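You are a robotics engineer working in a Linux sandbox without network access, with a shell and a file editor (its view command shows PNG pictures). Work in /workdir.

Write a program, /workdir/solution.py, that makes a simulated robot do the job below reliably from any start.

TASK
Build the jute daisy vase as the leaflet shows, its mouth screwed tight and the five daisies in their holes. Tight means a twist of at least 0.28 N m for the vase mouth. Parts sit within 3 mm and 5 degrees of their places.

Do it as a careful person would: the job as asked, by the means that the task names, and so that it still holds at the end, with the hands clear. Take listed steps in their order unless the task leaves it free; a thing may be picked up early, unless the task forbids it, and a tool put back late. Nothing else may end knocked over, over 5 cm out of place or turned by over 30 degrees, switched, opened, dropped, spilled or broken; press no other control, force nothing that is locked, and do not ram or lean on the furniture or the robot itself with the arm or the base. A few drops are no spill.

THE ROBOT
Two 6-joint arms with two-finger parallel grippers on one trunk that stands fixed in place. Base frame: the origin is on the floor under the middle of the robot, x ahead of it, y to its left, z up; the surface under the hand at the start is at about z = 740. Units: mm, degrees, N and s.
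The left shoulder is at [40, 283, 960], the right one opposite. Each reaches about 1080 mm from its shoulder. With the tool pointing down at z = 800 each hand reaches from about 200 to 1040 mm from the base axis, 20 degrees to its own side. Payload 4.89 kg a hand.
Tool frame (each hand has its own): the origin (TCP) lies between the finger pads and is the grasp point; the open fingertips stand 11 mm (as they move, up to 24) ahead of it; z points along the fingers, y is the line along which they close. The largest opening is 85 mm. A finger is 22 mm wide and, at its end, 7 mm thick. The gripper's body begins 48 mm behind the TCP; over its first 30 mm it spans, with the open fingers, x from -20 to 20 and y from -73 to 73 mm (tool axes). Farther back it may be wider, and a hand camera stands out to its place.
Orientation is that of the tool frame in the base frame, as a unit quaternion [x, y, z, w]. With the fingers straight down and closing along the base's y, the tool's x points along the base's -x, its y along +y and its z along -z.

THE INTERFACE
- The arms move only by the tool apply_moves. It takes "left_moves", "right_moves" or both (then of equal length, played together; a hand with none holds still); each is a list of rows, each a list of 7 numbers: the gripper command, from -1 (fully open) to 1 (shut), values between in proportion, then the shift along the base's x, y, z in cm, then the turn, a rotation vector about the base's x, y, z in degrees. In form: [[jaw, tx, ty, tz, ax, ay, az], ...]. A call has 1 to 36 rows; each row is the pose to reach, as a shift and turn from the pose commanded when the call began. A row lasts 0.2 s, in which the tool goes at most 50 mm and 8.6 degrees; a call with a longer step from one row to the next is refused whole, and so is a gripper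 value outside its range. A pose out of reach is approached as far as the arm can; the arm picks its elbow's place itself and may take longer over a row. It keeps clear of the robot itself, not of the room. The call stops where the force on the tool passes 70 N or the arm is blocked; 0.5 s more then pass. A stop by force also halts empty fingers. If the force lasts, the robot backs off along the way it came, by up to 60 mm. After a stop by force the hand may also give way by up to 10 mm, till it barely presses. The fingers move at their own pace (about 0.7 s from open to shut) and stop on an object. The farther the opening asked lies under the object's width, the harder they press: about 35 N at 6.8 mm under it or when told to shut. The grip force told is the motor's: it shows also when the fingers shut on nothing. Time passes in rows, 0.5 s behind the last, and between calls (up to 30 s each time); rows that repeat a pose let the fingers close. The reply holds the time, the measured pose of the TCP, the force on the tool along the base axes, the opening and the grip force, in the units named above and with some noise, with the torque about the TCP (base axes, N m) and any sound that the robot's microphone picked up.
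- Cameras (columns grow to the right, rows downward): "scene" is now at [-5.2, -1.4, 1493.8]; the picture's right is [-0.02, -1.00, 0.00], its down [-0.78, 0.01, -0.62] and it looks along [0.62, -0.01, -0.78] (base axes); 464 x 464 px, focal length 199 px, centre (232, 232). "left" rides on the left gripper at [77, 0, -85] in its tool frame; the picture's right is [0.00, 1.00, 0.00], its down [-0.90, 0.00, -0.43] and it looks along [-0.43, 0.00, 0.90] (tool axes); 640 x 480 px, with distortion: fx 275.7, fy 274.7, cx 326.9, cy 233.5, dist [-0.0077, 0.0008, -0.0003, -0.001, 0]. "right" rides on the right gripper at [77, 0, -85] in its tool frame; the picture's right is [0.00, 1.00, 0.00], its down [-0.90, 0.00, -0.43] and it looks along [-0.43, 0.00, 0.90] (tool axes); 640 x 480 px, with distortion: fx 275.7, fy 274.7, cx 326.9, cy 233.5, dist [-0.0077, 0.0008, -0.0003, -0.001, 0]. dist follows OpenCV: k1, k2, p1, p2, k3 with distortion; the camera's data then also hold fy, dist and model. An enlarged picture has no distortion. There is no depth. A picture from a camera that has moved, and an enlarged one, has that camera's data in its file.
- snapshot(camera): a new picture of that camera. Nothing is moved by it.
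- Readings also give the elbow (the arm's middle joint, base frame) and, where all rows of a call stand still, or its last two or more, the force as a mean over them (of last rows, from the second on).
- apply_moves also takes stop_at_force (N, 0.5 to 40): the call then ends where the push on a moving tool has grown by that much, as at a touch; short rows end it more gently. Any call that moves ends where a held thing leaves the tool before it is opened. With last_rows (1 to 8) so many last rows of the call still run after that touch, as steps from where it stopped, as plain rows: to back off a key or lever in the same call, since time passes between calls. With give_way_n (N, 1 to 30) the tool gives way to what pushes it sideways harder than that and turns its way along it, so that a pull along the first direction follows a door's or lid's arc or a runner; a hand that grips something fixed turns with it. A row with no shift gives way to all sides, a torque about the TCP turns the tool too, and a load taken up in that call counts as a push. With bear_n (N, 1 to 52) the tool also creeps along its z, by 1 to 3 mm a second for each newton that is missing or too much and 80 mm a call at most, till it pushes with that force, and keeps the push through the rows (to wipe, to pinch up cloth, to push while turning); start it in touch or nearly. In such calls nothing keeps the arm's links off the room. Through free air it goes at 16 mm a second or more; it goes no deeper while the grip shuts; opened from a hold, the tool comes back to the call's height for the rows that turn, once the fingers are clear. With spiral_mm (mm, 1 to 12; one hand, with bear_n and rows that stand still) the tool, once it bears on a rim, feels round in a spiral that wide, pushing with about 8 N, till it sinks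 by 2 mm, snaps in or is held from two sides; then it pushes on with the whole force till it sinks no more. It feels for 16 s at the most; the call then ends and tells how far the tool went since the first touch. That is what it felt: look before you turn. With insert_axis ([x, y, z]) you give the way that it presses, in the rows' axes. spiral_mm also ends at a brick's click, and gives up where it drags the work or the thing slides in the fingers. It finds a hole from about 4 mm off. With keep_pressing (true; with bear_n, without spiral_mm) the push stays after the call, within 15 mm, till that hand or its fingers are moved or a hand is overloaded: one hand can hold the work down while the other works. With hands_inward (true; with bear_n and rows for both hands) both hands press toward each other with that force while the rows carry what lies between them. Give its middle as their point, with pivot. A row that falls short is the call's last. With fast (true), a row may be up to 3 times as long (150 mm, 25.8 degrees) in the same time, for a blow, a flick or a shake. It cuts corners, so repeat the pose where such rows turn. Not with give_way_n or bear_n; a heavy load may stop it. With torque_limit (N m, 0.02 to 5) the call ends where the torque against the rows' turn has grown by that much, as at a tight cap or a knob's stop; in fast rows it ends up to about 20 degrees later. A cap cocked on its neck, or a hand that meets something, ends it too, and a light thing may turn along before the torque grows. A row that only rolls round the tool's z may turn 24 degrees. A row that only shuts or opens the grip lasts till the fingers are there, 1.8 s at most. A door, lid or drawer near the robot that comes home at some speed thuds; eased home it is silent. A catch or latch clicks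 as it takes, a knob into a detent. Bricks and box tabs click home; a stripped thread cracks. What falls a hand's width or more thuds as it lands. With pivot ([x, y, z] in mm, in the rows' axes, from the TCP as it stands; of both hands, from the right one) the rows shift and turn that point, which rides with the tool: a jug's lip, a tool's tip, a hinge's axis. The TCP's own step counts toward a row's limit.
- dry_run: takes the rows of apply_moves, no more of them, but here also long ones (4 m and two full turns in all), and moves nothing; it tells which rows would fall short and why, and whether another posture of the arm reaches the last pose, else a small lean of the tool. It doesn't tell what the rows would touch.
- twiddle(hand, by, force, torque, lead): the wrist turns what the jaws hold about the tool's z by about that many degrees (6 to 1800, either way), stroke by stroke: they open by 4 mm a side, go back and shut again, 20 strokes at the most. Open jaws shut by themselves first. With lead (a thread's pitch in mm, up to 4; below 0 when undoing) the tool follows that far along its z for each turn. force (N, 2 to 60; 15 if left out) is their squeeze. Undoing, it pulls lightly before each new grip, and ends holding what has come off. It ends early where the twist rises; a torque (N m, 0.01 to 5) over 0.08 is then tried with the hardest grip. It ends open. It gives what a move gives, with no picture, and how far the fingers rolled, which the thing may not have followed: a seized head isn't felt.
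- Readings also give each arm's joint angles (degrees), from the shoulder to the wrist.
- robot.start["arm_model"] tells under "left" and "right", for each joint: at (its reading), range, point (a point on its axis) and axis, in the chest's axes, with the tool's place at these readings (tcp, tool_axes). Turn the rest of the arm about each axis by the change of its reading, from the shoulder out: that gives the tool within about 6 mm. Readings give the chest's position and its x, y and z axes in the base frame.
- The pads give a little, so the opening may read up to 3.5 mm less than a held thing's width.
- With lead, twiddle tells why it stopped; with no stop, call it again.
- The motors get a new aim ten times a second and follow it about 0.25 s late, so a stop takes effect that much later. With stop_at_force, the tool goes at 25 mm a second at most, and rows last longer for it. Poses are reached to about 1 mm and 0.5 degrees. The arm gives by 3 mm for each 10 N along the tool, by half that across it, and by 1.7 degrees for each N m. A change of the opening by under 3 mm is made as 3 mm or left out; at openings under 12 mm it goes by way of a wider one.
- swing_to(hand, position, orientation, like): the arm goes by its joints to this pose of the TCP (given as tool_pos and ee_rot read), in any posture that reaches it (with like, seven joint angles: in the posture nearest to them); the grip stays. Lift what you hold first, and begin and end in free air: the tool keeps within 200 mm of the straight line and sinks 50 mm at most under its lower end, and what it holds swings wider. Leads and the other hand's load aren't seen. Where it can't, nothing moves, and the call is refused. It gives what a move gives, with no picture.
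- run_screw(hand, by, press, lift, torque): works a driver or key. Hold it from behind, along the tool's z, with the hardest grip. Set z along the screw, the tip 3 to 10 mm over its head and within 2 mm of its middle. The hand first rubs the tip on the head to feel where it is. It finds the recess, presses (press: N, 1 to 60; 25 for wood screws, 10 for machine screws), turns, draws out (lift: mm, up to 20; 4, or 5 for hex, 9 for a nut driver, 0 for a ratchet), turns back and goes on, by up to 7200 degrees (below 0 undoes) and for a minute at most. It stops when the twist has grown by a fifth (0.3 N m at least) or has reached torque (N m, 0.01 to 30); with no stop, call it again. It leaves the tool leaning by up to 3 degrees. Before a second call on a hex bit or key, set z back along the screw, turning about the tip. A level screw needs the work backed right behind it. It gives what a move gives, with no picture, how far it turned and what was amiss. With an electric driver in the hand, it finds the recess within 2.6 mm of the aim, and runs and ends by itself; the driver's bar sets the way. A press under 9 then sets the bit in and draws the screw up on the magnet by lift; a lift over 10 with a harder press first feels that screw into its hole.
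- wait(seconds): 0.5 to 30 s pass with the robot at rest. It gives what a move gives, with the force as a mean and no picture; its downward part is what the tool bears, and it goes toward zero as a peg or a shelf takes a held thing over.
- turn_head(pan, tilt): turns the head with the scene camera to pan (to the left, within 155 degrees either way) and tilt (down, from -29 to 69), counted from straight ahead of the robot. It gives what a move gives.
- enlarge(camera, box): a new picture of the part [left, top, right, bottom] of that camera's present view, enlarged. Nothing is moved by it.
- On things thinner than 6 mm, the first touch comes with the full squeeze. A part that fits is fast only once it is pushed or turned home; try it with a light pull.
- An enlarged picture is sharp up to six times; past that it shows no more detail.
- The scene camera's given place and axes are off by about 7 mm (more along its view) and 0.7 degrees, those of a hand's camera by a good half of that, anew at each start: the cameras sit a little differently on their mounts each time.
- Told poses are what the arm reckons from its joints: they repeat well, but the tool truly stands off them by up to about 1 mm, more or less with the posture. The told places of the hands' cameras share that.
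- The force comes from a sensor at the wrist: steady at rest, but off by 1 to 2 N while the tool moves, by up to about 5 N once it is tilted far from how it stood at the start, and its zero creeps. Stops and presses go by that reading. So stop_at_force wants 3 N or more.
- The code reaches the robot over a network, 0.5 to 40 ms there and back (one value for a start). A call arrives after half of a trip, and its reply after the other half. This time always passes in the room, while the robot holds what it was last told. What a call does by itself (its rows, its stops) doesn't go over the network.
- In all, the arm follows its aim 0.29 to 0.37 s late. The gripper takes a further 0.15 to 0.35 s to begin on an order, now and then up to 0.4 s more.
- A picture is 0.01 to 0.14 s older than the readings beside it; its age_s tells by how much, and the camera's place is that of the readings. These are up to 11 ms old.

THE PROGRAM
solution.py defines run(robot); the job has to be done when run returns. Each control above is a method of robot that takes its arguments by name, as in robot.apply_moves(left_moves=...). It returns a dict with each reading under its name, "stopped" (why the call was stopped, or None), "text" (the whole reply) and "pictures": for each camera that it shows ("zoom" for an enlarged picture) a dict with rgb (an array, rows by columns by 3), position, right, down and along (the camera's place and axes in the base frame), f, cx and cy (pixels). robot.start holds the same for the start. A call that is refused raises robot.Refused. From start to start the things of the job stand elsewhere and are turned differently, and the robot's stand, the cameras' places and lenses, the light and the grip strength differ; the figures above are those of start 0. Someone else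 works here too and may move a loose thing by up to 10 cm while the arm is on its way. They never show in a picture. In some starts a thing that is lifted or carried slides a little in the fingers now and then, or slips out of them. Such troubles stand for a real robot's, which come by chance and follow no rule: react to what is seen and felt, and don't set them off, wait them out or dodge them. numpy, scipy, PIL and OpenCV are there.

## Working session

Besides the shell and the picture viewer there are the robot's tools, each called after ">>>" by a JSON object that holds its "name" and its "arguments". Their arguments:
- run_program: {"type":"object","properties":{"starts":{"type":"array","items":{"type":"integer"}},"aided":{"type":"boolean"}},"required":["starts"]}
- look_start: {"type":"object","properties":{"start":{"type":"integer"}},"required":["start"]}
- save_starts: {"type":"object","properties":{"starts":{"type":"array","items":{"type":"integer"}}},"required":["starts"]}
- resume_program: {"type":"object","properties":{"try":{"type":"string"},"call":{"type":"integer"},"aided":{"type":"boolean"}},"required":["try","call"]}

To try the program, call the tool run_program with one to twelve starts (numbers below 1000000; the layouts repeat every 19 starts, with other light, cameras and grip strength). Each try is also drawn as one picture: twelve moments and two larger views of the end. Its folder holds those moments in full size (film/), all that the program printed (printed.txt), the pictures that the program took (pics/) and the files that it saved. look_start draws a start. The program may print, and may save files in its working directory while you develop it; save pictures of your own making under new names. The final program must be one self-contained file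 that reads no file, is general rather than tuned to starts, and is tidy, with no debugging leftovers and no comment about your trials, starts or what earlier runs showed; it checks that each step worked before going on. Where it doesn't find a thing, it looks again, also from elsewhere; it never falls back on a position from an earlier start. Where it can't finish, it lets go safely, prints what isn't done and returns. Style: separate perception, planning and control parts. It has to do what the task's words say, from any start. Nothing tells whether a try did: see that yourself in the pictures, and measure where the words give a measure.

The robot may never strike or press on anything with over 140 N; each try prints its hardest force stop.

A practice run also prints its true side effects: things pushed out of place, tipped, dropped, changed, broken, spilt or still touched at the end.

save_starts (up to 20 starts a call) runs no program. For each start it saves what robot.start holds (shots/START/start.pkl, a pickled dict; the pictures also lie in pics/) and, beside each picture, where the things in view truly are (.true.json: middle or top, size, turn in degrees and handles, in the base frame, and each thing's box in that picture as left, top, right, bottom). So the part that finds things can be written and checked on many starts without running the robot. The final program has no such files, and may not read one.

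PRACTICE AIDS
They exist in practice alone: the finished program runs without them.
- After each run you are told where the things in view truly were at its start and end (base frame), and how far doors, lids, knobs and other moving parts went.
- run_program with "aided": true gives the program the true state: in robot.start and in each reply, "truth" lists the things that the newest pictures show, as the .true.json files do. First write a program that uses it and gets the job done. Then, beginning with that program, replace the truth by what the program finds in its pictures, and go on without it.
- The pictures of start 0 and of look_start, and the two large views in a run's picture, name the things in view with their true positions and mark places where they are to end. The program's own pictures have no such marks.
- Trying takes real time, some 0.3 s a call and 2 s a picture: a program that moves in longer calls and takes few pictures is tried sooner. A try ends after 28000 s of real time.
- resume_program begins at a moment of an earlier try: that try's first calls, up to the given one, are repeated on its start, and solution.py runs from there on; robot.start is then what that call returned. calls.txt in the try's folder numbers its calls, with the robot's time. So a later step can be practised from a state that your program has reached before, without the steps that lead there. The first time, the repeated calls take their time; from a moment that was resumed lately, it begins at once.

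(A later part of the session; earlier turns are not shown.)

```bash
cd /workdir && cat src/60_control.py
```

```text
# ======================================================================================
# Control: the arms and the cameras
# ======================================================================================

class Trouble(Exception):
    """Something did not go as planned; the table has to be looked at again."""


class Unfinished(Exception):
    """The job can't be taken any further."""


def zoom_box(camera, focal, centre, size, points):
    """The part of a camera's picture that holds the points, at no more than sixfold enlargement."""
    local = camera.local(points)
    pixels = local[:, :2] / np.maximum(local[:, 2:], 20) * focal + centre
    low, high = np.clip([pixels.min(0) - 8, pixels.max(0) + 8], 0, size)
    half = size * np.clip(np.max((high - low) / size), 1 / 5.9, 1) / 2
    middle = np.clip((low + high) / 2, half, size - half)
    return [int(round(v)) for v in (*(middle - half), *(middle + half))]


class Head:
    def __init__(self, robot):
        self.robot, self.camera = robot, Camera("scene")
        robot.turn_head(pan=0.0, tilt=45.0)
        picture = robot.snapshot(camera="scene")["pictures"]["scene"]
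        self.whole = View(picture, self.camera)

    def look(self, points):
        whole = self.whole
        box = zoom_box(whole.told @ self.camera.correction, whole.f, whole.centre, np.array(whole.valid.shape[::-1]), points)
        return View(self.robot.enlarge(camera="scene", box=box)["pictures"]["zoom"], self.camera)


class Arm:
    def __init__(self, robot, side):
        self.robot, self.side = robot, side
        self.name = "left" if side == LEFT else "right"
        self.camera = Camera(self.name)
        self.asked_gap = MAX_GAP
        self.held = None        # the part in the fingers, in the tool frame
        self.read(robot.start)

    def read(self, reply):
        def value(key):
            return np.array(reply[f"{self.name}_{key}"], float)

        self.pose = Pose(value("tool_pos"), Rotation.from_quat(value("ee_rot")).as_matrix())
        self.force, self.torque = value("ft_force"), value("ft_torque")
        self.gap, self.squeeze = float(value("finger_gap")), float(value("grasp_force"))
        return reply

    @property
    def roll(self):
        return Posture(self.side, [self.pose]).roll[0]

    def send(self, poses, **options):
        jaw = float(np.clip(1 - 2 * self.asked_gap / MAX_GAP, -1, 1))
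        rows = [[jaw, *((pose.pos - self.pose.pos) / 10).tolist(), *rotation_vector(pose.rot @ self.pose.rot.T).tolist()]
                for pose in poses]
        return self.read(self.robot.apply_moves(**{f"{self.name}_moves": rows}, **options))["stopped"]

    def play(self, poses, **options):
        """Runs through the poses. Returns why it was stopped, or None."""
        alarms = 0
        while poses:
            stopped = self.send(poses[:36], **options)
            alarm = bool(stopped) and "left the tool" in stopped and alarms < 4
            if alarm and self.held is not None:
                self.send([self.pose] * 3)
            if self.held is not None and not self.grips():
                self.held = None
                raise Trouble("it slipped out of the fingers")
            if stopped and not alarm:
                return stopped
            alarms += alarm
            poses = rest_of(self.side, poses, self.pose) if alarm else poses[36:]
        return None

    def move(self, goal, shift=ROW_SHIFT):
        rows = glide(self.side, self.pose, goal, shift)
        return self.play(rows + rows[-1:])

    def feel(self, goal, force):
        """Goes slowly to the goal, and stops at a touch. Tells whether there was one."""
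        return self.play(glide(self.side, self.pose, goal, 5.0), stop_at_force=force) is not None

    def set_gap(self, gap):
        self.asked_gap = min(gap, MAX_GAP)
        for _ in range(4):
            before = self.gap
            self.send([self.pose] * 2)
            if abs(self.gap - self.asked_gap) < 1 or abs(self.gap - before) < 0.5:
                return

    def grips(self):
        return self.squeeze > 0.7 and self.gap > self.asked_gap + (0.3 if self.asked_gap else 0.8)

    def grip(self, width, under):
        """Shuts the fingers to so much under a width. Tells whether a thing of about that width is between them."""
        self.set_gap(max(width - under, 0))
        if self.squeeze < 1.8:
            self.set_gap(max(width - under - 3, 0))
        return self.grips() and width - 7 < self.gap < width + 4

    def release(self, spare):
        self.held = None
        self.set_gap(max(self.gap + spare, 13))

    def look(self, points=None):
        """A picture of the hand's camera, enlarged on the points or else on what the fingers leave free."""
        box = [70, 0, 582, 384]
        if points is not None:
            box = zoom_box(self.pose @ MOUNT @ self.camera.correction, HAND_FOCAL, HAND_CENTRE, HAND_SIZE, points)
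        view = View(self.robot.enlarge(camera=self.name, box=box)["pictures"]["zoom"], self.camera)
        view.hide_hand(self.pose, self.gap)
        return view

    def run_down(self, torque):
        """Turns what lies between the fingers clockwise, stroke by stroke. Tells whether the twist rose."""
        reply = self.read(self.robot.twiddle(hand=self.name, by=1500, force=20, torque=torque, lead=THREAD_PITCH))
        self.asked_gap = self.gap
        return bool(reply["stopped"])

    def screwed(self, degrees):
        return self.pose @ Pose(THREAD_PITCH * degrees / 360 * Z, turn(Z, degrees))

    def wind_up(self, torque):
        """Turns what is gripped slowly clockwise till it bears a torque at rest. Returns the most that it bore."""
        most = 0.0
        while self.roll < ROLL_LIMIT - 25:
            if not self.send([self.screwed(0.5 * k) for k in range(1, 37)], torque_limit=torque):
                continue
            for _ in range(4):
                self.send([self.screwed(0.75)] * 3)
                most = max(most, abs(self.torque @ self.pose.axis))
                if most >= torque:
                    return most
        return most
```

```bash
cd /workdir && cat src/70_job.py
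```

```text
# ======================================================================================
# The job
# ======================================================================================

TIGHT = 0.28            # N m, as the task asks
TIGHTEN_TO = 0.42
ATTEMPTS = 3


class Job:
    def __init__(self, robot):
        self.arms = {side: Arm(robot, side) for side in (LEFT, RIGHT)}
        self.head = Head(robot)
        self.world = None
        self.side = LEFT    # of the arm that was last at work

    # ---- getting about ----

    def travel(self, arm, goal):
        gap = arm.gap if arm.held else max(arm.gap, arm.asked_gap)
        rows = route(self.world, arm.side, arm.pose, goal, gap, arm.held)
        if rows is None:
            raise Trouble("there is no free way")
        if arm.play(rows + rows[-1:]):
            raise Trouble("the arm was stopped on its way")

    def park(self, arm):
        place = Pose([440, 530 * arm.side, 1050], DOWN)
        if norm(arm.pose.pos - place.pos) < 20:
            return
        if self.world is None:
            arm.move(place)
        else:
            self.travel(arm, place)

    def use(self, side):
        self.park(self.arms[-side])
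        self.side = side
        return self.arms[side]

    def back_off(self, arm):
        """Draws the hand back along its fingers, then up till it and its load are clear."""
        if arm.held is None:
            arm.move(arm.pose @ Pose(-APPROACH * Z), 20.0)
        options = [arm.pose.shifted(lift * Z) for lift in range(0, 181, 10)]
        free = clearances(self.world, Posture(arm.side, options), arm.gap, load=arm.held).min(1) > 12
        if not free[0]:
            arm.move(options[np.argmax(free) if free.any() else 5], 20.0)

    # ---- looking round ----

    def sweep(self, shift=(0, 0)):
        """Pictures of the table from both hands; the pattern may be shifted ahead and outward."""
        views = []
        for side in (self.side, -self.side):
            arm = self.use(side)
            arm.asked_gap = MAX_GAP
            for pose in survey_poses(side, self.world.board([shift[0], side * shift[1], 0])):
                pose = nearest_free(self.world, side, pose, MAX_GAP)
                if pose is not None:
                    self.travel(arm, pose)
                    views.append(arm.look())
        return views

    def take_stock(self):
        """Finds the board, the post, the leaflet and the parts, and calibrates the cameras on the way."""
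        for arm in self.arms.values():
            self.park(arm)
        table = Box((450, -520, TABLE_Z), (950, 520, TABLE_Z)).surface()
        for points in (table, table * [1.2, 2, 1]):
            overview = self.head.look(points)
            board = find_board([overview], (700, 0), (320, 400), range(-30, 31, 5))
            if board is not None:
                break
        else:
            raise Unfinished("the board is not in sight")
        self.world = World(board, Part(POST, board.shifted(POST_HEIGHT * Z)))
        views = self.sweep()
        calibrate(views, board(plane_grid([30, 0, 6], (230, 480), 0.8)))
        for arm in self.arms.values():
            refine_by_fingers(arm.camera, [view for view in views if view.camera is arm.camera])
        for view in views:
            view.pose = view.told @ view.camera.correction
        yaw = signed_angle(X, board.rot[:, 0], Z)
        board = fit_board(views, find_board(views, board.pos, (50, 50), yaw + np.arange(-6, 7, 2)) or board)
        align_scene_camera(overview, board)
        for camera in (self.head.camera, *(arm.camera for arm in self.arms.values())):
            measure_blue(camera, [view for view in (overview, *views) if view.camera is camera], board)
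        post = fit_part(views, POST, board.shifted(POST_HEIGHT * Z), [2, 2, 0, 0, 0, 0], (4, 3, 2, 1))
        self.world = World(board, post)
        self.list_parts(views)

    def still_loose(self):
        return [step.kind for step in STEPS[len(self.world.built):]]

    def list_parts(self, views):
        world = self.world
        world.leaflet = find_leaflet(views, world.board) or world.leaflet
        world.loose = find_parts(views, world, self.still_loose(), world.board([10, 0, 0]), (210, 500))

    def search(self, kind):
        """Looks over the table again, and farther out as long as no part of this kind shows."""
        world = self.world
        self.list_parts(self.sweep())
        for shift in ((-200, 0), (60, 40), (-30, 260), (-220, 260)):
            if any(part.kind is kind for part in world.loose):
                return
            world.loose += find_parts(self.sweep(shift), world, [kind], world.board([shift[0], 0, 0]), (220, 500 + shift[1]))

    # ---- picking up and putting down ----

    def choose_move(self, step):
        """The part to take next and how: one of the step's kind, or else one that lies in its way."""
        world, sides = self.world, [self.side, -self.side]
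        if not any(part.kind is step.kind for part in world.loose):
            self.search(step.kind)
        wanted = [part for part in world.loose if part.kind is step.kind]
        if not wanted:
            raise Unfinished(f"no {step.kind.name} is to be found")
        plans = [(part, plan) for part in wanted for plan in [plan_move(world, step, part, sides)] if plan]
        if plans:
            return min(plans, key=lambda pair: pair[1].grasp.cost + 10 * (not pair[1].builds))
        points = np.vstack(wanted[0].hulls())
        for part in sorted(world.loose, key=lambda other: other.distance(points).min())[1:3]:
            plan = plan_move(world, None, part, sides)
            if plan:
                return part, plan
        raise Trouble("there is no room to grasp it")

    def look_closely(self, arm, part, grasp):
        """Measures a loose part from two sides."""
        kind = part.kind
        arm.asked_gap = MAX_GAP
        poses = look_poses(self.world, arm.side, grasp.tool, part.pose((kind.top + kind.bottom) / 2 * Z), MAX_GAP)
        if poses is None:
            raise Trouble("there is no room to look at it")
        views = []
        for pose in sorted(poses, key=lambda p: norm(p.pos - arm.pose.pos)):
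            self.travel(arm, pose)
            views.append(arm.look(np.vstack(part.hulls(30))))
        seen = refit(views, part)
        if seen.score < SURE:
            raise Trouble("it is not where it was")
        part.pose = seen.pose

    def pick(self, arm, part, grasp):
        arm.asked_gap = grasp.opening
        self.travel(arm, grasp.tool @ Pose(-APPROACH * Z))
        arm.set_gap(grasp.opening)
        touched = arm.feel(grasp.tool, 7.0)
        if touched and norm(arm.pose.pos - grasp.tool.pos) > 2.5:
            raise Trouble("the fingers met something on their way")
        if not arm.grip(grasp.width, part.kind.pinch):
            arm.set_gap(grasp.opening)
            raise Trouble("the fingers did not close on it")
        arm.held = Part(part.kind, arm.pose.inverse() @ part.pose)
        self.world.loose.remove(part)
        arm.move(arm.pose.shifted(30 * Z), 10.0)
        self.back_off(arm)

    def put_down(self, arm):
        """Lays the held part on a free spot."""
        held = arm.held
        goal = rest_pose(self.world, arm.side, held, arm.gap)
        if goal is None:
            raise Trouble("there is no free spot to put it down")
        tool = goal @ held.pose.inverse()
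        self.travel(arm, tool.shifted(25 * Z))
        arm.feel(tool, 4.0)
        arm.release(12)
        self.world.loose.append(Part(held.kind, goal))
        self.back_off(arm)

    # ---- building in ----

    def measure(self, arm, base):
        """Sees how the held part sits in the fingers and where the thing is that it goes on.

        Returns how far the part's lower end was from where it was thought to be.
        """
        world, held = self.world, arm.held
        expected = Part(held.kind, arm.pose @ held.pose)
        points = np.vstack([*expected.hulls(8), base.hulls(6)[0]])
        views = [arm.look(points)]
        if held.kind.shape == "daisy":
            views.append(self.head.look(points))
            views[1].hide_hand(arm.pose, arm.gap)
        views = without(views, [hull for part in world.built if part.kind.shape == "daisy" for hull in part.hulls(1)])
        for k, view in enumerate(without(views, expected.hulls(1.5))):
            seen = fit_base(view, base, 3.0 if k else 1.5)
            if seen.score > 0.3 and k:
                views[k].pose = view.pose.shifted(base.pose.pos - seen.pose.pos)
            elif seen.score > 0.3:
                base.pose = seen.pose
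        seen = fit_held(views, held, arm.pose)
        if seen.score < SURE:
            raise Trouble("it can't be made out in the fingers")
        held.pose = arm.pose.inverse() @ seen.pose
        return norm(seen.pose(held.kind.bottom * Z) - expected.pose(held.kind.bottom * Z))

    def line_up(self, arm, step):
        """Brings the held part just over its way in. Returns the tool pose that seats it."""
        world, kind, base = self.world, step.kind, self.world.base_of(step)
        for _ in range(3):
            seat = seat_spin(world, arm.side, arm.held, arm.gap, free_seat(world, step, arm.side), arm.roll)
            if seat is None:
                raise Trouble("it sits askew in the fingers")
            place, tool = base.pose.inverse() @ seat, seat @ arm.held.pose.inverse()
            self.travel(arm, tool.shifted(hover_shift(world, kind, seat, tool)))
            if self.measure(arm, base) < 5:
                break
        entry = (base.kind.top + 5 - place.pos[2] - kind.bottom) * Z
        tool = base.pose @ place @ arm.held.pose.inverse()
        arm.move(Pose(at_height(tool.pos, arm.pose.pos[2]), tool.rot), 15.0)
        arm.feel(tool.shifted(entry), 5.0)
        if kind.shape == "daisy":
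            self.measure(arm, base)
            tool = base.pose @ place @ arm.held.pose.inverse()
            arm.move(tool.shifted(entry))
        return tool

    def lower(self, arm, kind, tool):
        """Lowers the held part into its seat, or a ring as far as the hand can follow. Tells whether it got there."""
        if kind.shape == "ring":
            tool = tool.shifted(lowest_stand(self.world, arm.side, tool, arm.gap + 9) * Z)
        beyond = 0.0 if kind.shape == "ring" else 2.5
        for _ in range(1 if kind.shape == "daisy" else 2):
            arm.feel(Pose(at_height(arm.pose.pos, tool.pos[2] - beyond), tool.rot), 6.0)
            if arm.pose.pos[2] < tool.pos[2] + 1.5:
                return True
            if kind.shape != "daisy":
                arm.play([arm.pose] * 4, bear_n=8, spiral_mm=3, insert_axis=[0, 0, -1])
        return arm.pose.pos[2] < tool.pos[2] + 1.5

    def insert(self, arm, step):
        for _ in range(4):
            if self.lower(arm, step.kind, self.line_up(arm, step)):
                arm.release(10)
                return
            arm.move(arm.pose.shifted(8 * Z), 4.0)
            self.back_off(arm)
        raise Trouble("it does not go in")

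    def tighten(self, arm):
        """Screws the mouth down from the start of its thread, and tries how tight it is."""
        cup = MOUTH.bodies[0]
        width = 2 * cup.radius
        over_post = self.world.post.pose(((cup.low + cup.high) / 2 - TIP_DEPTHS["mouth"][0] + tip_ahead(width)) * Z)
        rot = turn_onto(arm.pose.axis, -Z) @ arm.pose.rot
        arm.asked_gap = width + 9
        arm.move(Pose(over_post + THREAD_LENGTH * Z, rot @ turn(Z, -arm.roll)))
        for _ in range(3):
            arm.screw_down(TIGHTEN_TO)
            arm.move(Pose(at_height(over_post, arm.pose.pos[2]), arm.pose.rot @ turn(Z, -arm.roll)))
            borne = arm.twist_borne(TIGHTEN_TO - 0.05) if arm.grip(width, MOUTH.pinch) else 0.0
            arm.release(10)
            if borne > TIGHT + 0.05:
                print(f"The mouth is tight: it bore {borne:.2f} N m.")
                return
        raise Unfinished("the mouth does not get tight")

    def confirm(self, arm, step, seat):
        """Looks whether the part sits in its seat, and if so counts it as built in."""
        world, kind = self.world, step.kind
        points = np.vstack(Part(kind, seat).hulls(20))
        views = [arm.look(points)]
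        if kind.shape == "daisy":
            views.append(self.head.look(points))
            views[1].hide_hand(arm.pose, arm.gap)
            views[1].pose = views[1].pose.shifted(world.base_of(step).pose.pos - fit_base(views[1], world.base_of(step), 3.0).pose.pos)
        if kind.shape == "ring":
            views = without(views, [seat(Cylinder(kind.top + 9, world.post.pose.pos[2] - seat.pos[2], 14.5).surface())])
        seen = fit_built(views, kind, seat)
        if seen.score < 0.35 or abs(seen.pose.pos[2] - seat.pos[2]) > (6 if kind.shape == "ring" else 2.5):
            raise Trouble("it does not sit in its place")
        world.built.append(Part(kind, Pose(at_height(seen.pose.pos, seat.pos[2]), seen.pose.rot if kind.shape == "daisy" else
                                           frame(Z, seen.pose.rot[:, 0]))))

    def advance(self, step):
        """Takes one part and builds it in, or moves it to a better spot."""
        part, plan = self.choose_move(step)
        arm = self.use(plan.grasp.side)
        self.look_closely(arm, part, plan.grasp)
        plan = plan_move(self.world, step if part.kind is step.kind else None, part, [arm.side], plan.grasp.tool)
        if plan is None:
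            return
        self.pick(arm, part, plan.grasp)
        if not plan.builds:
            self.put_down(arm)
            return
        self.insert(arm, step)
        seat = free_seat(self.world, step, arm.side)
        if step.kind is MOUTH:
            self.tighten(arm)
            seat = seat.shifted(-THREAD_LENGTH * Z)
        self.back_off(arm)
        self.confirm(arm, step, seat)

    def let_go(self):
        """Puts down what a hand holds and draws it clear."""
        arm = self.arms[self.side]
        self.back_off(arm)
        if arm.held is not None:
            self.put_down(arm)

    def build(self):
        self.take_stock()
        for count, step in list(enumerate(STEPS))[len(self.world.built):]:
            for _ in range(ATTEMPTS):
                try:
                    self.advance(step)
                except Trouble as trouble:
                    print(f"{step.kind.name}: {trouble}; looking again.")
                    self.let_go()
                    self.world.loose = []
                if len(self.world.built) > count:
                    break
            else:
                raise Unfinished(f"the {step.kind.name} could not be built in")


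def run(robot):
    job = Job(robot)
    try:
        job.build()
        print("The vase is built.")
    except Unfinished as reason:
        print(f"Not done: {reason}.")
    for arm in job.arms.values():
        job.park(arm)
```

```bash
cd /workdir && cat src/50_motion.py src/52_grasps.py
```

```text
# ======================================================================================
# Planning: the arm's reach, clearances and routes
# ======================================================================================

LEFT, RIGHT = 1, -1
DOWN = frame(-Z, -X)
UPPER_ARM, FOREARM, WRIST_OFFSET, WRIST_LINK, TOOL_LENGTH = 425.0, 392.2, 133.9, 99.7, 242.0
ROLL_LIMIT = 171.0
ROW_SHIFT, ROW_TURN = 45.0, 8.0


def shoulder(side):
    return np.array([60.0, 420.0 * side, 960.0])


class Posture:
    """How an arm stands, elbow up, for each of some tool poses."""

    def __init__(self, side, poses):
        self.pos, self.rot = np.array([p.pos for p in poses]), np.array([p.rot for p in poses])
        axis = self.rot[:, :, 2]
        wrist = self.pos - TOOL_LENGTH * axis
        dx, dy, _ = (wrist - shoulder(side)).T
        yaw = np.arctan2(dy, dx) + np.arcsin(side * WRIST_OFFSET / np.maximum(np.hypot(dx, dy), WRIST_OFFSET))
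        forward = np.column_stack([np.cos(yaw), np.sin(yaw), 0 * yaw])
        sideways = np.cross(Z, forward)
        self.link = unit(np.cross(axis, sideways) + 1e-9)
        self.roll = np.degrees(np.arctan2(np.sum(np.cross(self.rot[:, :, 0], self.link) * axis, 1),
                                          -np.sum(self.rot[:, :, 0] * self.link, 1)))
        joint = wrist - WRIST_LINK * self.link
        out, up = np.sum((joint - shoulder(side)) * forward, 1), joint[:, 2] - shoulder(side)[2]
        self.stretch = np.hypot(out, up)
        self.reachable = ((out > 150) & (self.stretch < UPPER_ARM + FOREARM - 8) & (np.abs(self.roll) < ROLL_LIMIT)
                          & (np.abs(np.sum(axis * sideways, 1)) < 0.95))
        bend = np.arccos(np.clip((FOREARM ** 2 + self.stretch ** 2 - UPPER_ARM ** 2) / (2 * FOREARM * self.stretch), -1, 1))
        slope = (np.arctan2(up, out) - bend)[:, None]
        to_elbow, outer = -np.cos(slope) * forward - np.sin(slope) * Z, joint + 127 * side * sideways
        self.knuckles = np.stack([wrist + 55 * axis, wrist, wrist - 25 * axis, joint, (joint + outer) / 2, outer,
                                  outer + 90 * to_elbow, outer + 180 * to_elbow], 1)


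@lru_cache(maxsize=16)
def hand_points(gap):
    """Points on the fingers and on the rest of the hand, in the tool frame."""
    fingers = [box.surface(7.5 if k < 4 else 13) for k, box in enumerate(finger_boxes(gap))]
    palm = plane_grid(HAND_BOXES[0].high[2] * Z, (10, 10), 10).reshape(-1, 3)
    return np.vstack(fingers), np.vstack([palm, *(box.surface(20) for box in HAND_BOXES)])


def clearances(world, posture, gap, without=(), load=None):
    """For each pose, a row with its distances from the things around."""
    def placed(points):
        return points @ posture.rot.transpose(0, 2, 1) + posture.pos[:, None]

    fingers, body = hand_points(round(gap))
    rows = [world.distances(placed(fingers), without).min(2), world.distances(placed(body), without).min(2) - 2,
            world.distances(posture.knuckles, without).min(2) - 65]
    if load is not None:
        rows.append(world.distances(placed(np.vstack(load.hulls())), without).min(2))
    return np.vstack(rows).T


def room(world, side, poses, gap, without=(), load=None):
    """The least clearance of each pose; far below zero if the arm can't reach it."""
    posture = Posture(side, poses)
    return np.where(posture.reachable, clearances(world, posture, gap, without, load).min(1), -999.0)


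def glide(side, start, goal, shift=ROW_SHIFT):
    """Rows along a straight line, turning the way that keeps the last joint within its range."""
    rolls = Posture(side, [start, goal]).roll

    def between(count):
        shares = np.arange(1, count + 1) / count
        poses = [Pose(start.pos + t * (goal.pos - start.pos), frame(start.axis + t * (goal.axis - start.axis)))
                 for t in shares]
        spins = rolls[0] + shares * (rolls[1] - rolls[0]) - Posture(side, poses).roll
        return [pose @ Pose(rot=turn(Z, spin)) for pose, spin in zip(poses, spins)]

    rough = [start] + between(10)
    angle = 10 * max(norm(rotation_vector(b.rot @ a.rot.T)) for a, b in zip(rough, rough[1:]))
    return between(int(max(norm(goal.pos - start.pos) / shift, angle / ROW_TURN)) + 1)


def rest_of(side, poses, now):
    """The rows that are left of a way on which the tool has halted."""
    nearest = np.argmin([norm(pose.pos - now.pos) + 5 * norm(rotation_vector(pose.rot @ now.rot.T)) for pose in poses])
    return glide(side, now, poses[nearest], 20.0) + poses[nearest + 1:]


def route(world, side, start, goal, gap, load=None):
    """Rows that take the tool clear of everything to the goal, or None."""
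    margin = min(14.0, *(room(world, side, [start, goal], gap, load=load) - 1.5))
    ways = [[goal]]
    for lift, back in sorted(product((0, 35, 70, 110, 160), (0, 110, 220)), key=lambda o: 2 * o[0] + 1.2 * o[1]):
        height = max(start.pos[2], goal.pos[2]) + lift
        a, b = (Pose(at_height(pose.pos, height), pose.rot) for pose in (start, goal))
        ways.append([a, b, goal] if back == 0 else [a, a.shifted(-back * X), b.shifted(-back * X), b, goal])
    for way in ways:
        legs = [(a, b) for a, b in zip([start] + way, way) if not np.allclose(a.pos, b.pos) or a.rot is not b.rot]
        dense = [pose for a, b in legs for pose in glide(side, a, b, 12.0)]
        if not dense or room(world, side, dense, gap, load=load).min() > max(margin, -20):
            return [pose for a, b in legs for pose in glide(side, a, b)] or [goal]
    return None


def nearest_free(world, side, pose, gap, margin=20.0):
    """The pose itself or one shifted up, back or toward the arm's own side, that has room."""
    shifts = sorted(product((0, -40, -80, -130), (0, 40 * side, 80 * side, 130 * side), (0, 30, 60, 100)), key=norm)
    options = [pose.shifted(np.array(shift, float)) for shift in shifts]
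    free = np.nonzero(room(world, side, options, gap) > margin)[0]
    return options[free[0]] if len(free) else None


def camera_pose(place, target, yaw):
    """The tool pose that has the camera at a place, with the target in the part of its picture that is free."""
    rot = turn(Z, yaw) @ DOWN
    rot = turn_onto(rot @ turn(Y, -7) @ Z, target - place) @ rot
    return Pose(place - rot @ MOUNT.pos, rot)


def survey_poses(side, centre):
    """Four views over one half of the board, from all its sides."""
    views = (((10, 400), (0, 300), -90), ((-130, 310), (-25, 290), 0), ((-130, 70), (-25, 100), 0), ((10, 90), (0, 170), 90))
    return [camera_pose(centre + [place[0], side * place[1], 320], centre + [aim[0], side * aim[1], 0], side * yaw)
            for place, aim, yaw in views]


def look_poses(world, side, tool, target, gap):
    """Two poses near a tool pose, from which the camera sees the target from different sides."""
    options, costs = [], []
    for upright, back, ahead, aside in product((0, 0.5, 1), (115, 160), (0, 45, -35), (-55, 0, 55)):
        rot = turn_onto(tool.axis, unit(tool.axis - upright * (tool.axis + Z))) @ tool.rot
        options.append(Pose(target - rot @ [ahead, aside, back], rot))
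        costs.append(12 * abs(upright - 0.5) + 0.3 * (back - 115) + 0.3 * abs(ahead))
    eyes = np.array([option(MOUNT.pos) for option in options])
    sight = target + unit(eyes - target)[:, None] * np.linspace(35, 190, 16)[:, None]
    costs = np.array(costs) + 60 * (world.distance(sight).min(1) < 14) + 999 * (room(world, side, options, gap) < 15)
    worth = 4 * np.minimum(angle_between((eyes - target)[:, None], eyes - target), 28) - costs - costs[:, None]
    pair = np.unravel_index(np.argmax(worth), worth.shape)
    return [options[k] for k in pair] if worth[pair] > -500 else None


# ======================================================================================
# Planning: grasps and places
# ======================================================================================

APPROACH = 38.0
TIP_DEPTHS = {"ring": (6, 3), "mouth": (5, 2), "block": (-3.5, -6), "daisy": (8, 5, 2.5)}


@dataclass
class Grasp:
    side: int
    tool: Pose
    width: float
    opening: float
    slant: float         # from the tool's z to the part's downward axis, toward the camera's side
    cost: float


@dataclass
class Plan:
    grasp: Grasp
    goal: Pose           # of the part
    builds: bool         # else the part is only put down where it can be taken better


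def grip_ways(kind, any_way):
    """The tool's slant and twist against the part, with the sites for the fingertips that go with them.

    A site is the width gripped, a height on the part's axis, depth and slide of the tips from there, and a cost.
    """
    body = kind.bodies[0]
    sites = [(2 * body.radius, (body.low + body.high) / 2, depth, 0, 0.4 * k)
             for k, depth in enumerate(TIP_DEPTHS[kind.shape])]
    if any_way and kind.shape == "daisy":
        stem = kind.bodies[1]
        sites += [(2 * stem.radius, height, depth, slide, 1 + 0.01 * abs(height) + 0.1 * abs(slide))
                  for height in (-22, stem.low + 12) for depth, slide in ((4, 0), (2, -6), (2, 6))]
        faces = [(body.high - body.low, 0, -4.5, slide, 1.5 + 0.1 * abs(slide)) for slide in (0, -5, 5)]
        yield from ((90, twist, faces) for twist in (90, -90))
    yield from ((slant, 0, sites) for slant in range(-180, 180, 10))


def slant_cost(kind, slant, any_way):
    """How badly a grasp at this slant suits building the part in, or putting it down."""
    if any_way:
        lean = abs(abs(slant) - 80) if kind.shape == "daisy" else abs(slant)
        return (lean / 45) ** 2 if lean <= 60 else np.inf
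    if kind.shape == "daisy":
        return ((slant - 50) / 25) ** 2 if 20 <= slant <= 80 else np.inf
    return (slant / 12) ** 2 if abs(slant) <= 30 else np.inf


def grasps(world, side, part, any_way, near=None):
    """The grasps that have room, the best first."""
    kind, options = part.kind, []
    base = frame(-part.pose.axis, Z if abs(part.pose.axis[2]) < 0.99 else X)
    spins = range(0, 360, 30 if any_way and abs(part.pose.axis[2]) > 0.9 else 10)
    for (slant, twist, sites), spin in product(grip_ways(kind, any_way), spins):
        rot = base @ turn(Z, spin) @ turn(Y, -slant) @ turn(Z, twist)
        lean, bank = np.degrees([np.arccos(np.clip(-rot[2, 2], -1, 1)), np.arcsin(np.clip(rot[2, 1], -1, 1))])
        cost = slant_cost(kind, slant, any_way) + (lean / 45) ** 2 + (bank / 20) ** 2
        if lean > 62 or abs(bank) > 42 or cost == np.inf:
            continue
        if near is not None:
            cost += norm(rotation_vector(rot @ near.rot.T)) / 60
        for (width, height, depth, slide, extra), spare in product(sites, (16, 9)):
            tool = Pose(part.pose(height * Z) + rot @ [slide, 0, depth - tip_ahead(width)], rot)
            options.append(Grasp(side, tool, width, width + spare, slant, cost + extra + 0.6 * (spare < 16)))
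    if not options:
        return []
    posture = Posture(side, [grasp.tool for grasp in options])
    for grasp, roll, stretch in zip(options, posture.roll, posture.stretch):
        grasp.cost += (abs(roll) / 150) ** 4 + (stretch / 790) ** 12
    options = [grasp for grasp, ok in zip(options, posture.reachable) if ok]
    for backed, shut in ((0, True), (0, False), (12, False), (APPROACH, False)):
        kept = []
        for gap in {grasp.width if shut else grasp.opening for grasp in options}:
            group = [grasp for grasp in options if (grasp.width if shut else grasp.opening) == gap]
            posture = Posture(side, [grasp.tool @ Pose(-backed * Z) for grasp in group])
            rows = clearances(world, posture, gap, [part] if shut else [])
            for grasp, row, ok in zip(group, rows, posture.reachable):
                if ok and row.min() > 1.2:
                    grasp.cost += (backed == 0) * 3 * np.exp(-row / 2.5).sum()
                    kept.append(grasp)
        options = kept
    return sorted(options, key=lambda grasp: grasp.cost)


def free_seat(world, step, side):
    """Where this step's part is to sit; of two free holes, the one that is harder to reach later."""
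    base = world.base_of(step)
    seats = [base.pose @ Pose(place) for place in step.places]
    taken = [part.pose(part.kind.bottom * Z) for part in world.built if part.kind is step.kind]
    seats = [seat for seat in seats if all(norm((seat.pos - tip)[:2]) > 10 for tip in taken)]
    return max(seats, key=lambda seat: norm(seat.pos - shoulder(side)))


def hover_shift(world, kind, seat, tool):
    """From the seat to where the held part and what it goes on can be seen in one picture."""
    up = (world.vase_top() + 9 - seat.pos[2] - kind.bottom) * Z
    if kind.shape == "daisy":
        return up
    return up + 6 * Z - unit(at_height(tool.rot[:, 0], 0)) * (kind.radius + (34 if kind is BLOCK else 20))


def lowest_stand(world, side, tool, gap):
    """How far above this pose the hand has to stay for want of room."""
    lifts = np.arange(0, 70, 1.0)
    free = room(world, side, [tool.shifted(lift * Z) for lift in lifts], gap) > 2.5
    return lifts[free][0] if free.any() else np.inf


def seat_spin(world, side, held, width, seat, roll):
    """The seat turned about its axis as suits the hand best, or None. held is in the tool frame."""
    kind = held.kind
    options = [seat @ Pose(rot=turn(Z, spin)) for spin in range(0, 360, 90 if kind is BLOCK else 10)]
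    tools = [option @ held.pose.inverse() for option in options]
    posture = Posture(side, tools)
    costs = np.abs(posture.roll - roll) / 200 + (np.abs(posture.roll) / 150) ** 4
    if kind.shape == "daisy":
        off_side = angle_between(-posture.rot[:, :, 1], side * X)
        costs += np.where(off_side < 42, (off_side / 20) ** 2, np.inf)
    costs[~posture.reachable] = np.inf
    for k in np.argsort(costs)[:np.isfinite(costs).sum()]:
        tool = tools[k]
        low = tool.shifted(max(0, world.post.pose.pos[2] - 50 - seat.pos[2]) * Z) if kind.shape == "ring" else tool
        hover = tool.shifted(hover_shift(world, kind, seat, tool))
        poses = [low.shifted(2 * Z), low @ Pose(-APPROACH * Z), hover]
        if room(world, side, poses, width + 9).min() > 2:
            return options[k]
    return None


def resting_places(world, kind, without):
    """Level spots with much room around them that both hands reach, with the ways to lie there."""
    spots = world.board(plane_grid([-60, 0, 0], (150, 300), 20.0).reshape(-1, 3))
    beyond = (np.abs(world.board.local(spots)[:, :2]) - BOARD.high[:2]).max(1)
    spots[beyond > 0, 2] = TABLE_Z
    size = max(kind.radius, (kind.top - kind.bottom) / 2)
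    space = world.distances(spots + 12 * Z, without)[1:].min(0) - size
    stretch = np.max([Posture(side, [Pose(spot, DOWN) for spot in spots]).stretch for side in (LEFT, RIGHT)], 0)
    worth = np.minimum(space, 75) - 0.3 * np.maximum(stretch - 700, 0) - 0.04 * norm(spots - world.board.pos)
    worth -= 999 * (np.abs(beyond) < size + 8)
    for spot in spots[np.argsort(-worth)[:3]]:
        if kind.shape != "daisy":
            yield [Pose(spot - kind.bottom * Z)]
            continue
        head, stem = kind.bodies
        rise = np.arctan2(head.radius - stem.radius, stem.high - stem.low)
        ups = [np.cos(rise) * heading(yaw) + np.sin(rise) * Z for yaw in range(0, 360, 30)]
        yield [Pose(at_height(spot + size * up, spot[2] + head.radius + 0.5), frame(up, Z)) for up in ups]


def rest_pose(world, side, held, width, without=()):
    """A pose in which the held part can be put down the right way up, or lying, or None."""
    for poses in resting_places(world, held.kind, without):
        options = [(pose @ Pose(rot=turn(Z, spin))).shifted(drop * Z)
                   for pose in poses for spin in range(0, 360, 15) for drop in (0, 4)]
        tools = [option @ held.pose.inverse() for option in options]
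        posture = Posture(side, tools)
        costs = (angle_between(posture.rot[:, :, 2], -Z) / 45) ** 2 + (posture.rot[:, 2, 1] / 0.2) ** 2
        costs += (posture.roll / 150) ** 4 + np.resize([0, 1], len(options))
        order = [k for k in np.argsort(costs) if posture.reachable[k] and costs[k] < 9][:40]
        if order:
            free = np.min([room(world, side, [tools[k] for k in order], gap, without) for gap in (width, width + 12)], 0)
            if free.max() > 1.5:
                return options[order[np.argmax(free > 1.5)]]
    return None


def first_distinct(options, count):
    """The first grasps of the list that differ in slant, width or depth."""
    distinct = {}
    for grasp in options:
        distinct.setdefault((grasp.slant, grasp.width, round(grasp.tool.pos[2] / 4)), grasp)
    return list(distinct.values())[:count]


def plan_move(world, step, part, sides, near=None):
    """How to build a part in; if it can't be taken so, how to put it down where it can."""
    others = replace(world, loose=[other for other in world.loose if other is not part])
    for builds in (True, False) if step else (False,):
        options = [grasp for side in sides for grasp in first_distinct(grasps(world, side, part, not builds, near), 25)]
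        for grasp in sorted(options, key=lambda g: g.cost + 0.5 * sides.index(g.side)):
            held, side = Part(part.kind, grasp.tool.inverse() @ part.pose), grasp.side
            if builds:
                roll = Posture(side, [grasp.tool]).roll[0]
                goal = seat_spin(others, side, held, grasp.width, free_seat(world, step, side), roll)
            else:
                goal = rest_pose(others, side, held, grasp.width)
            if goal is not None:
                return Plan(grasp, goal, builds)
    return None
```

```bash
cd /workdir && cat src/30_views.py src/32_edges.py src/38_close.py
```

```text
# ======================================================================================
# Perception: pictures and camera calibration
# ======================================================================================

MOUNT = Pose([76.5, 0, -84.3], frame([-np.sin(np.radians(25.55)), 0, np.cos(np.radians(25.55))], Y))
HAND_FOCAL, HAND_CENTRE, HAND_SIZE = 275.2, np.array([326.9, 233.5]), np.array([640, 480])


@dataclass(eq=False)
class Camera:
    """What is known of a camera: how it sits off its told place, and how it shows the board's blue."""
    name: str
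    correction: Pose = Pose()
    blue: np.ndarray = None

    def tint(self, rgb):
        level = np.log(rgb + 4) - self.blue
        return np.stack([level[..., 0] - level[..., 1], level[..., 2] - level[..., 1], level.mean(-1)], -1)


class View:
    """An undistorted picture with the place it was taken from."""

    def __init__(self, picture, camera):
        self.rgb = np.ascontiguousarray(picture["rgb"], np.float32)
        self.told = Pose(picture["position"], frame(picture["along"], picture["right"]))
        self.f = float(picture["f"])
        self.centre = np.array([picture["cx"], picture["cy"]]) - 0.5
        self.camera = camera
        self.pose = self.told @ camera.correction
        self.valid = np.ones(self.rgb.shape[:2], np.float32)

    def seen_from(self, pose):
        """The same picture, with the camera taken to be at the given pose."""
        other = copy(self)
        other.pose, other.valid = pose, self.valid.copy()
        return other

    def project(self, points):
        v = self.pose.local(points)
        return v[..., :2] / np.maximum(v[..., 2:], 1e-3) * self.f + self.centre

    def ray(self, pixels):
        v = (np.asarray(pixels, float) - self.centre) / self.f
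        return unit(np.concatenate([v, np.ones_like(v[..., :1])], -1) @ self.pose.rot.T)

    def pixel_size(self, point):
        return self.pose.local(point)[..., 2] / self.f

    def hide(self, points):
        """Marks the pixels that the hull of the given points covers as showing nothing."""
        points = points[self.pose.local(points)[:, 2] > 10]
        if len(points) > 2:
            cv2.fillConvexPoly(self.valid, cv2.convexHull(np.round(self.project(points)).astype(np.int32)), 0)

    def hide_hand(self, tool, gap):
        for box in finger_boxes(gap) + list(HAND_BOXES[:2] if self.camera.name != "scene" else HAND_BOXES):
            self.hide(tool(box.surface()))

    def read(self, image, pixels):
        """The values of an image of this view at the given pixels; zero outside."""
        flat = np.asarray(pixels, np.float32).reshape(-1, 2)
        padded = np.zeros((-(-len(flat) // 1024) * 1024, 2), np.float32)
        padded[:len(flat)] = flat
        values = cv2.remap(image, padded.reshape(-1, 1024, 2), None, cv2.INTER_LINEAR)
        return values.reshape(-1, *image.shape[2:])[:len(flat)].reshape(*pixels.shape[:-1], *image.shape[2:])

    def sample(self, image, points):
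        return self.read(image, self.project(points))

    def sees(self, points):
        return self.sample(self.valid, points) > 0.99


def plane_grid(centre, reach, step):
    x, y = np.meshgrid(*(np.arange(-r, r + step / 2, step) for r in reach), indexing="ij")
    return np.dstack([x, y, np.zeros_like(x)]) + centre


def seen_mean(views, images, points, least=1):
    """The mean of the images at the given points, over the views that show them."""
    seen = [view.sees(points) for view in views]
    total = sum(view.sample(image, points) * shows for view, image, shows in zip(views, images, seen))
    return total / np.maximum(np.sum(seen, 0), least)


def matched_pixels(views, grid):
    """Pixel pairs that show the same spot, found in copies of the views laid flat on the grid."""
    flats = []
    for view in views:
        grey = cv2.GaussianBlur(np.log(view.sample(view.rgb, grid) + 20), (0, 0), 1.0)
        seen = cv2.erode(view.sees(grid).astype(np.uint8), np.ones((27, 27)), borderValue=0)
        flats.append((grey, seen))
    half, reach, pairs = 10, 24, []
    for (i, (a, seen_a)), (j, (b, seen_b)) in combinations(enumerate(flats), 2):
        both = seen_a & seen_b
        both[:half + reach] = both[-half - reach:] = both[:, :half + reach] = both[:, -half - reach:] = 0
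        corners = cv2.goodFeaturesToTrack(a.mean(2), 120, 0.002, 9, mask=both, blockSize=9)
        for col, row in np.zeros((0, 2), int) if corners is None else corners[:, 0].astype(int):
            wide = half + reach
            score = cv2.matchTemplate(b[row - wide:row + wide + 1, col - wide:col + wide + 1],
                                      a[row - half:row + half + 1, col - half:col + half + 1], cv2.TM_CCOEFF_NORMED)
            r, c = np.unravel_index(np.argmax(score), score.shape)
            if score[r, c] < 0.9 or not (0 < r < 2 * reach and 0 < c < 2 * reach):
                continue
            patch = score[r - 1:r + 2, c - 1:c + 2].astype(float)
            slope = np.array([patch[2, 1] - patch[0, 1], patch[1, 2] - patch[1, 0]]) / 2
            mixed = (patch[2, 2] + patch[0, 0] - patch[0, 2] - patch[2, 0]) / 4
            bend = -np.array([[np.diff(patch[:, 1], 2)[0], mixed], [mixed, np.diff(patch[1], 2)[0]]])
            if np.linalg.eigvalsh(bend)[0] < 0.004:
                continue
            shift = np.array([r, c]) - reach + np.linalg.solve(bend, slope)
            there = grid[row, col] + np.append(shift, 0) * norm(grid[0, 1] - grid[0, 0])
            pairs.append((i, j, views[i].project(grid[row, col]), views[j].project(there)))
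    return pairs


def calibrate(views, grid):
    """Finds how each hand's camera sits off its told place, such that matched rays meet."""
    cameras = list(dict.fromkeys(view.camera for view in views))
    first, second, pixels_a, pixels_b = (np.array(column) for column in zip(*matched_pixels(views, grid)))
    local = [np.array([views[k].ray(p) @ views[k].pose.rot for k, p in zip(index, pixels)])
             for index, pixels in ((first, pixels_a), (second, pixels_b))]

    def misses(v):
        mounts, slack = v[:6 * len(cameras)].reshape(-1, 6), v[6 * len(cameras):].reshape(-1, 6)
        poses = [view.told @ small_pose(mounts[cameras.index(view.camera)] + s) for view, s in zip(views, slack)]
        origins, rots = np.array([p.pos for p in poses]), np.array([p.rot for p in poses])
        across = unit(np.cross(np.einsum("nij,nj->ni", rots[first], local[0]),
                               np.einsum("nij,nj->ni", rots[second], local[1])))
        miss = np.sum((origins[first] - origins[second]) * across, 1) / 0.3
        return np.concatenate([miss / (1 + miss ** 2 / 2) ** 0.45, (mounts / [4, 4, 4, 0.5, 0.5, 0.5]).ravel(),
                               (slack / [0.3, 0.3, 0.3, 0.05, 0.05, 0.05]).ravel()])

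    fit = least_squares(misses, np.zeros(6 * (len(cameras) + len(views))), max_nfev=60)
    for camera, mount in zip(cameras, fit.x.reshape(-1, 6)):
        camera.correction = small_pose(mount)


# ======================================================================================
# Perception: fitting outlines to the edges in pictures
# ======================================================================================

# How the colour changes outward across an edge.
EITHER = np.zeros(3)
BRIGHTER = np.ones(3) / 3
LESS_GREEN = np.array([0.5, -1, 0.5])


def edge(points, along, outward, change):
    """Rows of a point, the edge's direction there, the direction across it, and its change of colour."""
    points = np.asarray(points, float)
    return np.hstack([points, *(np.broadcast_to(v, points.shape) for v in (along, outward, change))])


def line_edge(start, end, outward, change, count=10):
    return edge(np.linspace(start, end, count), unit(np.subtract(end, start)), outward, change)


def circle_edge(cylinder, z, change=EITHER):
    count = int(np.clip(2.4 * cylinder.radius, 12, 56))
    t = np.linspace(0, 2 * np.pi, count, endpoint=False)[:, None]
    outward = np.cos(t) * X + np.sin(t) * Y
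    points = (cylinder.radius - cylinder.bevel) * outward + [cylinder.x, cylinder.y, z]
    return edge(points, np.cos(t) * Y - np.sin(t) * X, outward, change)


def side_edges(cylinder, eye, change):
    """The two straight lines of a cylinder's silhouette."""
    length, away = cylinder.high - cylinder.low, np.hypot(eye[0], eye[1])
    if away <= cylinder.radius or length < 4:
        return np.zeros((0, 12))
    facing, spread = np.degrees([np.arctan2(eye[1], eye[0]), np.arccos(cylinder.radius / away)])
    return np.vstack([line_edge(cylinder.radius * out + (cylinder.low + 3) * Z,
                                cylinder.radius * out + (cylinder.high - 3) * Z, out, change, int(length / 3))
                      for out in (heading(facing - spread), heading(facing + spread))])


def outline_of(kind, eye):
    """The edges of a part that show from a given place; both are in the part's frame."""
    rows = []
    for body in kind.bodies:
        if kind.shape == "daisy" and body is not kind.bodies[0]:
            across = unit(np.cross(Z, eye) + 1e-9)
            rows += [side_edges(body, eye, LESS_GREEN), edge([body.low * Z] * 4, across, -Z, LESS_GREEN)]
        else:
            rows += [circle_edge(body, body.low), circle_edge(body, body.high), side_edges(body, eye, EITHER)]
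    for bore in kind.bores:
        if kind.shape == "block":
            rows.append(circle_edge(bore, bore.high, BRIGHTER))
        else:
            rows += [circle_edge(bore, bore.high), circle_edge(bore, bore.low)][:1 + (kind.shape == "ring")]
    rows = np.vstack(rows)
    sight = rows[:, None, :3] + unit(eye - rows[:, :3])[:, None] * np.geomspace(1.5, 110, 22)[:, None]
    inside = np.any([replace(body, radius=body.radius - body.bevel).distance(sight) < -0.1 for body in kind.bodies], 0)
    for bore in kind.bores:
        inside &= bore.distance(sight) > 0.1
    return rows[~inside.any(1)]


def find_edges(view, edges, reach):
    """For each outline point: the pixel of the best edge within reach, the edge's direction and its strength."""
    points, change = edges[:, :3], edges[:, None, 9:]
    pixels = view.project(points)
    tangents = unit(view.project(points + 0.1 * edges[:, 3:6]) - pixels + 1e-12)
    normals = tangents[:, ::-1] * [1, -1]
    normals *= np.where(np.sum(normals * (view.project(points + 0.1 * edges[:, 6:9]) - pixels), 1) < 0, -1, 1)[:, None]
    span = float(np.clip(reach / np.median(view.pixel_size(points)), 2, 60))
    steps = np.arange(-np.ceil(span) - 4, np.ceil(span) + 4.1, 0.5)
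    lines = pixels[:, None] + normals[:, None] * steps[:, None]
    profile = view.read(view.rgb, lines + np.array([-1.3, 0, 1.3])[:, None, None, None] * tangents[:, None]).mean(0)
    slope = 2 * ndimage.gaussian_filter1d(profile, 2.2, axis=1, order=1)
    response = np.where(change.any(2), np.sum(slope * change, 2), np.sqrt(np.mean(slope ** 2, 2)))
    level = ndimage.uniform_filter1d(profile.mean(2), 13, axis=1) + 25
    peak = (response[:, 1:-1] >= response[:, :-2]) & (response[:, 1:-1] > response[:, 2:])
    merit = np.sqrt(np.maximum(response / level, 0))[:, 1:-1] * peak * np.exp(-(steps[1:-1] / span) ** 2)
    merit[:, np.abs(steps[1:-1]) > span] = 0
    rows, best = np.arange(len(points)), merit.argmax(1) + 1
    before, at, after = (response[rows, best + k] for k in (-1, 0, 1))
    offset = steps[best] + np.clip(0.25 * (after - before) / np.maximum(2 * at - before - after, 1e-6), -0.5, 0.5)
    visible = np.min([view.read(view.valid, pixels + k * normals) for k in (-3, 3)], 0) > 0.99
    strength = np.where(merit.max(1) > 0, at / level[rows, best], 0)
    return pixels + normals * offset[:, None], tangents, np.where(visible, strength, np.nan)


def fit_pose(views, outline, start, spread, reaches, axes=None):
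    """Moves a thing till outline(eye) lies on edges in all views.

    spread tells how far it may be off in three shifts and three turns about the given axes, else its own.
    Returns the pose and the share of the visible outline that has found an edge close by.
    """
    axes = start.rot if axes is None else axes
    pose, drift, support = start, np.zeros(6), 0.0
    scale_of = np.array(spread) * [1, 1, 1, *np.radians([1, 1, 1])]
    for reach in reaches:
        rows = []
        for view in views:
            edges = outline(pose.local(view.pose.pos))
            edges = np.hstack([pose(edges[:, :3]), edges[:, 3:6] @ pose.rot.T, edges[:, 6:9] @ pose.rot.T, edges[:, 9:]])
            found, tangents, strength = find_edges(view, edges, reach)
            across = unit(np.cross(view.ray(found), view.ray(found + tangents)))
            points = edges[:, :3]
            rows.append(np.column_stack([across @ axes, np.cross(points - pose.pos, across) @ axes,
                                         np.sum(across * (points - view.pose.pos), 1), view.pixel_size(points), strength]))
        rows = np.vstack(rows)
        total, rows = len(rows), rows[np.isfinite(rows[:, 8])]
        slopes, miss, size = rows[:, :6] * scale_of, rows[:, 6], rows[:, 7]
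        trust, scale = np.clip(rows[:, 8] / 0.016 - 0.5, 0, 1), np.maximum(0.25 * reach, 0.7 * size)
        step = np.zeros(6)
        for _ in range(5):
            weight = trust / (1 + ((miss + slopes @ step) / scale) ** 2) ** 1.5 / scale ** 2
            step = -np.linalg.solve(slopes.T @ (slopes * weight[:, None]) + np.eye(6), slopes.T @ (miss * weight) + drift)
        drift, move = drift + step, step * scale_of
        pose = Pose(pose.pos + axes @ move[:3], cv2.Rodrigues(axes @ move[3:])[0] @ pose.rot)
        close = np.abs(miss + slopes @ step) < np.maximum(0.45, 0.9 * size)
        support = np.sum(trust * close) / max(len(rows), 0.3 * total)
    return pose, support


def fit_part(views, kind, start, spread, reaches, axes=None, above=-np.inf):
    """Fits a part's outline, leaving out what lies below the given height of its own frame."""
    def outline(eye):
        rows = outline_of(kind, eye)
        return rows[rows[:, 2] > above]

    return Part(kind, *fit_pose(views, outline, start, spread, reaches, axes))


def refine_by_fingers(camera, views):
    """Improves a hand camera's place with the outline of the open finger pads in its own pictures."""
    half, ahead = MAX_GAP / 2 + 0.1, tip_ahead(MAX_GAP)
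    pads = np.vstack([part for s in (1, -1) for part in (
        line_edge([-11, s * half, -18], [-11, s * half, ahead - 6], -X, BRIGHTER),
        line_edge([-6, s * half, ahead], [5, s * half, ahead], Z, BRIGHTER),
        line_edge([9.7, s * (half + 0.7), ahead - 1.5], [9.7, s * (half + 5), ahead - 1.5], Z, BRIGHTER))])
    mount = MOUNT @ camera.correction
    bare = [view.seen_from(mount) for view in views]
    for view in bare:
        view.valid[:] = 1
    seen, support = fit_pose(bare, lambda eye: pads, Pose(), [0.3, 0.3, 3, 0, 0, 0], (4, 2, 1, 0.6))
    if support > 0.4:
        camera.correction = MOUNT.inverse() @ mount.shifted(-seen.pos)


# ======================================================================================
# Perception: close looks at one part
# ======================================================================================

FINE = (3, 2, 1.2, 0.8, 0.5)
SURE = 0.45


def refit(views, part):
    """A loose part, fitted anew near where it was seen."""
    if part.kind.shape == "daisy":
        upright = part.pose.axis[2] > 0.95
        return fit_daisy(views, part.kind, part.pose, RACK_HOLE_DEPTH if upright else 0.0, 2.5)
    rough = fit_round(views, part.kind, part.pose)
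    fine = fit_part(views, part.kind, rough.pose, [1, 1, 1, 2, 2, 2 * (part.kind is BLOCK)], FINE[2:])
    fine.score -= 0.1 * max(tint_miss(views, fine) - 3, 0)
    return fine


def fit_base(view, base, spread):
    """The post's top, the mouth or the block, fitted sideways in one view."""
    above = {"post": -8, "mouth": 0, "block": 2}[base.kind.shape]
    reaches = (2 * spread, *FINE)
    return fit_part([view], base.kind, base.pose, [spread, spread, 0, 0, 0, 0], reaches, above=above)


def fit_held(views, held, tool):
    """A part in the fingers, which may have slid or swung between the pads."""
    kind, start = held.kind, tool @ held.pose
    axes = frame(start.axis, np.cross(tool.rot[:, 1], start.axis))
    if kind.shape == "daisy":
        fits = (fit_daisy(views, kind, start, 0.0, spread) for spread in (2, 6, 12))
    else:
        guesses = product((0, 12, -12, 28, -28), ((0, 0), (0, 7), (6, 0), (-6, 0)))
        starts = (start.turned(turn(axes[:, 1], swing), start.pos).shifted(tool.rot @ [x, 0, z]) for swing, (x, z) in guesses)
        fits = (fit_part(views, kind, pose, [3, 1, 3, 1.5, 5, 4 * (kind is BLOCK)], (4, *FINE), axes) for pose in starts)
    best = next(fits)
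    for other in fits:
        if best.score > 0.68:
            break
        best = other if other.score > best.score else best
    if kind.shape == "daisy":
        best.pose = fit_part(views, kind, best.pose, [1, 1, 1, 2, 2, 0], FINE[2:]).pose
        best.pose = Pose(best.pose.pos, turn_onto(start.axis, best.pose.axis) @ start.rot)
    return best


def fit_built(views, kind, seat):
    """A part that should sit in its seat, but may have stuck higher up."""
    if kind.shape == "daisy":
        starts = (seat.shifted(rise * Z) for rise in (0, 9))
        return max((fit_daisy(views, kind, start, HOLE_DEPTH, 2.0) for start in starts), key=lambda part: part.score)
    spread = [0.3, 0.3, 4, 0.5, 0.5, 0] if kind.shape == "ring" else [1, 1, 4, 1.5, 1.5, 4 * (kind is BLOCK)]
    above = {"ring": 0, "mouth": -4, "block": 2}[kind.shape]
    bare = replace(kind, bores=kind.bores[:1]) if kind is MOUTH else kind
    fits = [fit_part(views, bare, seat.shifted(rise * Z), spread, FINE, above=above) for rise in (0, 6, 13)]
    best = max(fits, key=lambda part: part.score - 0.01 * abs(part.pose.pos[2] - seat.pos[2]))
    best = Part(kind, best.pose, best.score)
    best.score -= 0.1 * max(tint_miss(views, best) - 3, 0)
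    return best


def align_scene_camera(view, board):
    """Finds how the head's camera sits off its told place, from the board's outline in its picture."""
    anchor = view.told
    inward = anchor.inverse() @ board

    def outline(eye):
        rows = board_outline(board.local(anchor.pos))
        return np.hstack([inward(rows[:, :3]), rows[:, 3:6] @ inward.rot.T, rows[:, 6:9] @ inward.rot.T, rows[:, 9:]])

    seen, _ = fit_pose([view], outline, anchor, [5, 5, 8, 0.8, 0.8, 0.8], (45, 30, 18, 10, 6, 4))
    view.camera.correction = seen.inverse() @ anchor
    view.pose = view.told @ view.camera.correction
```

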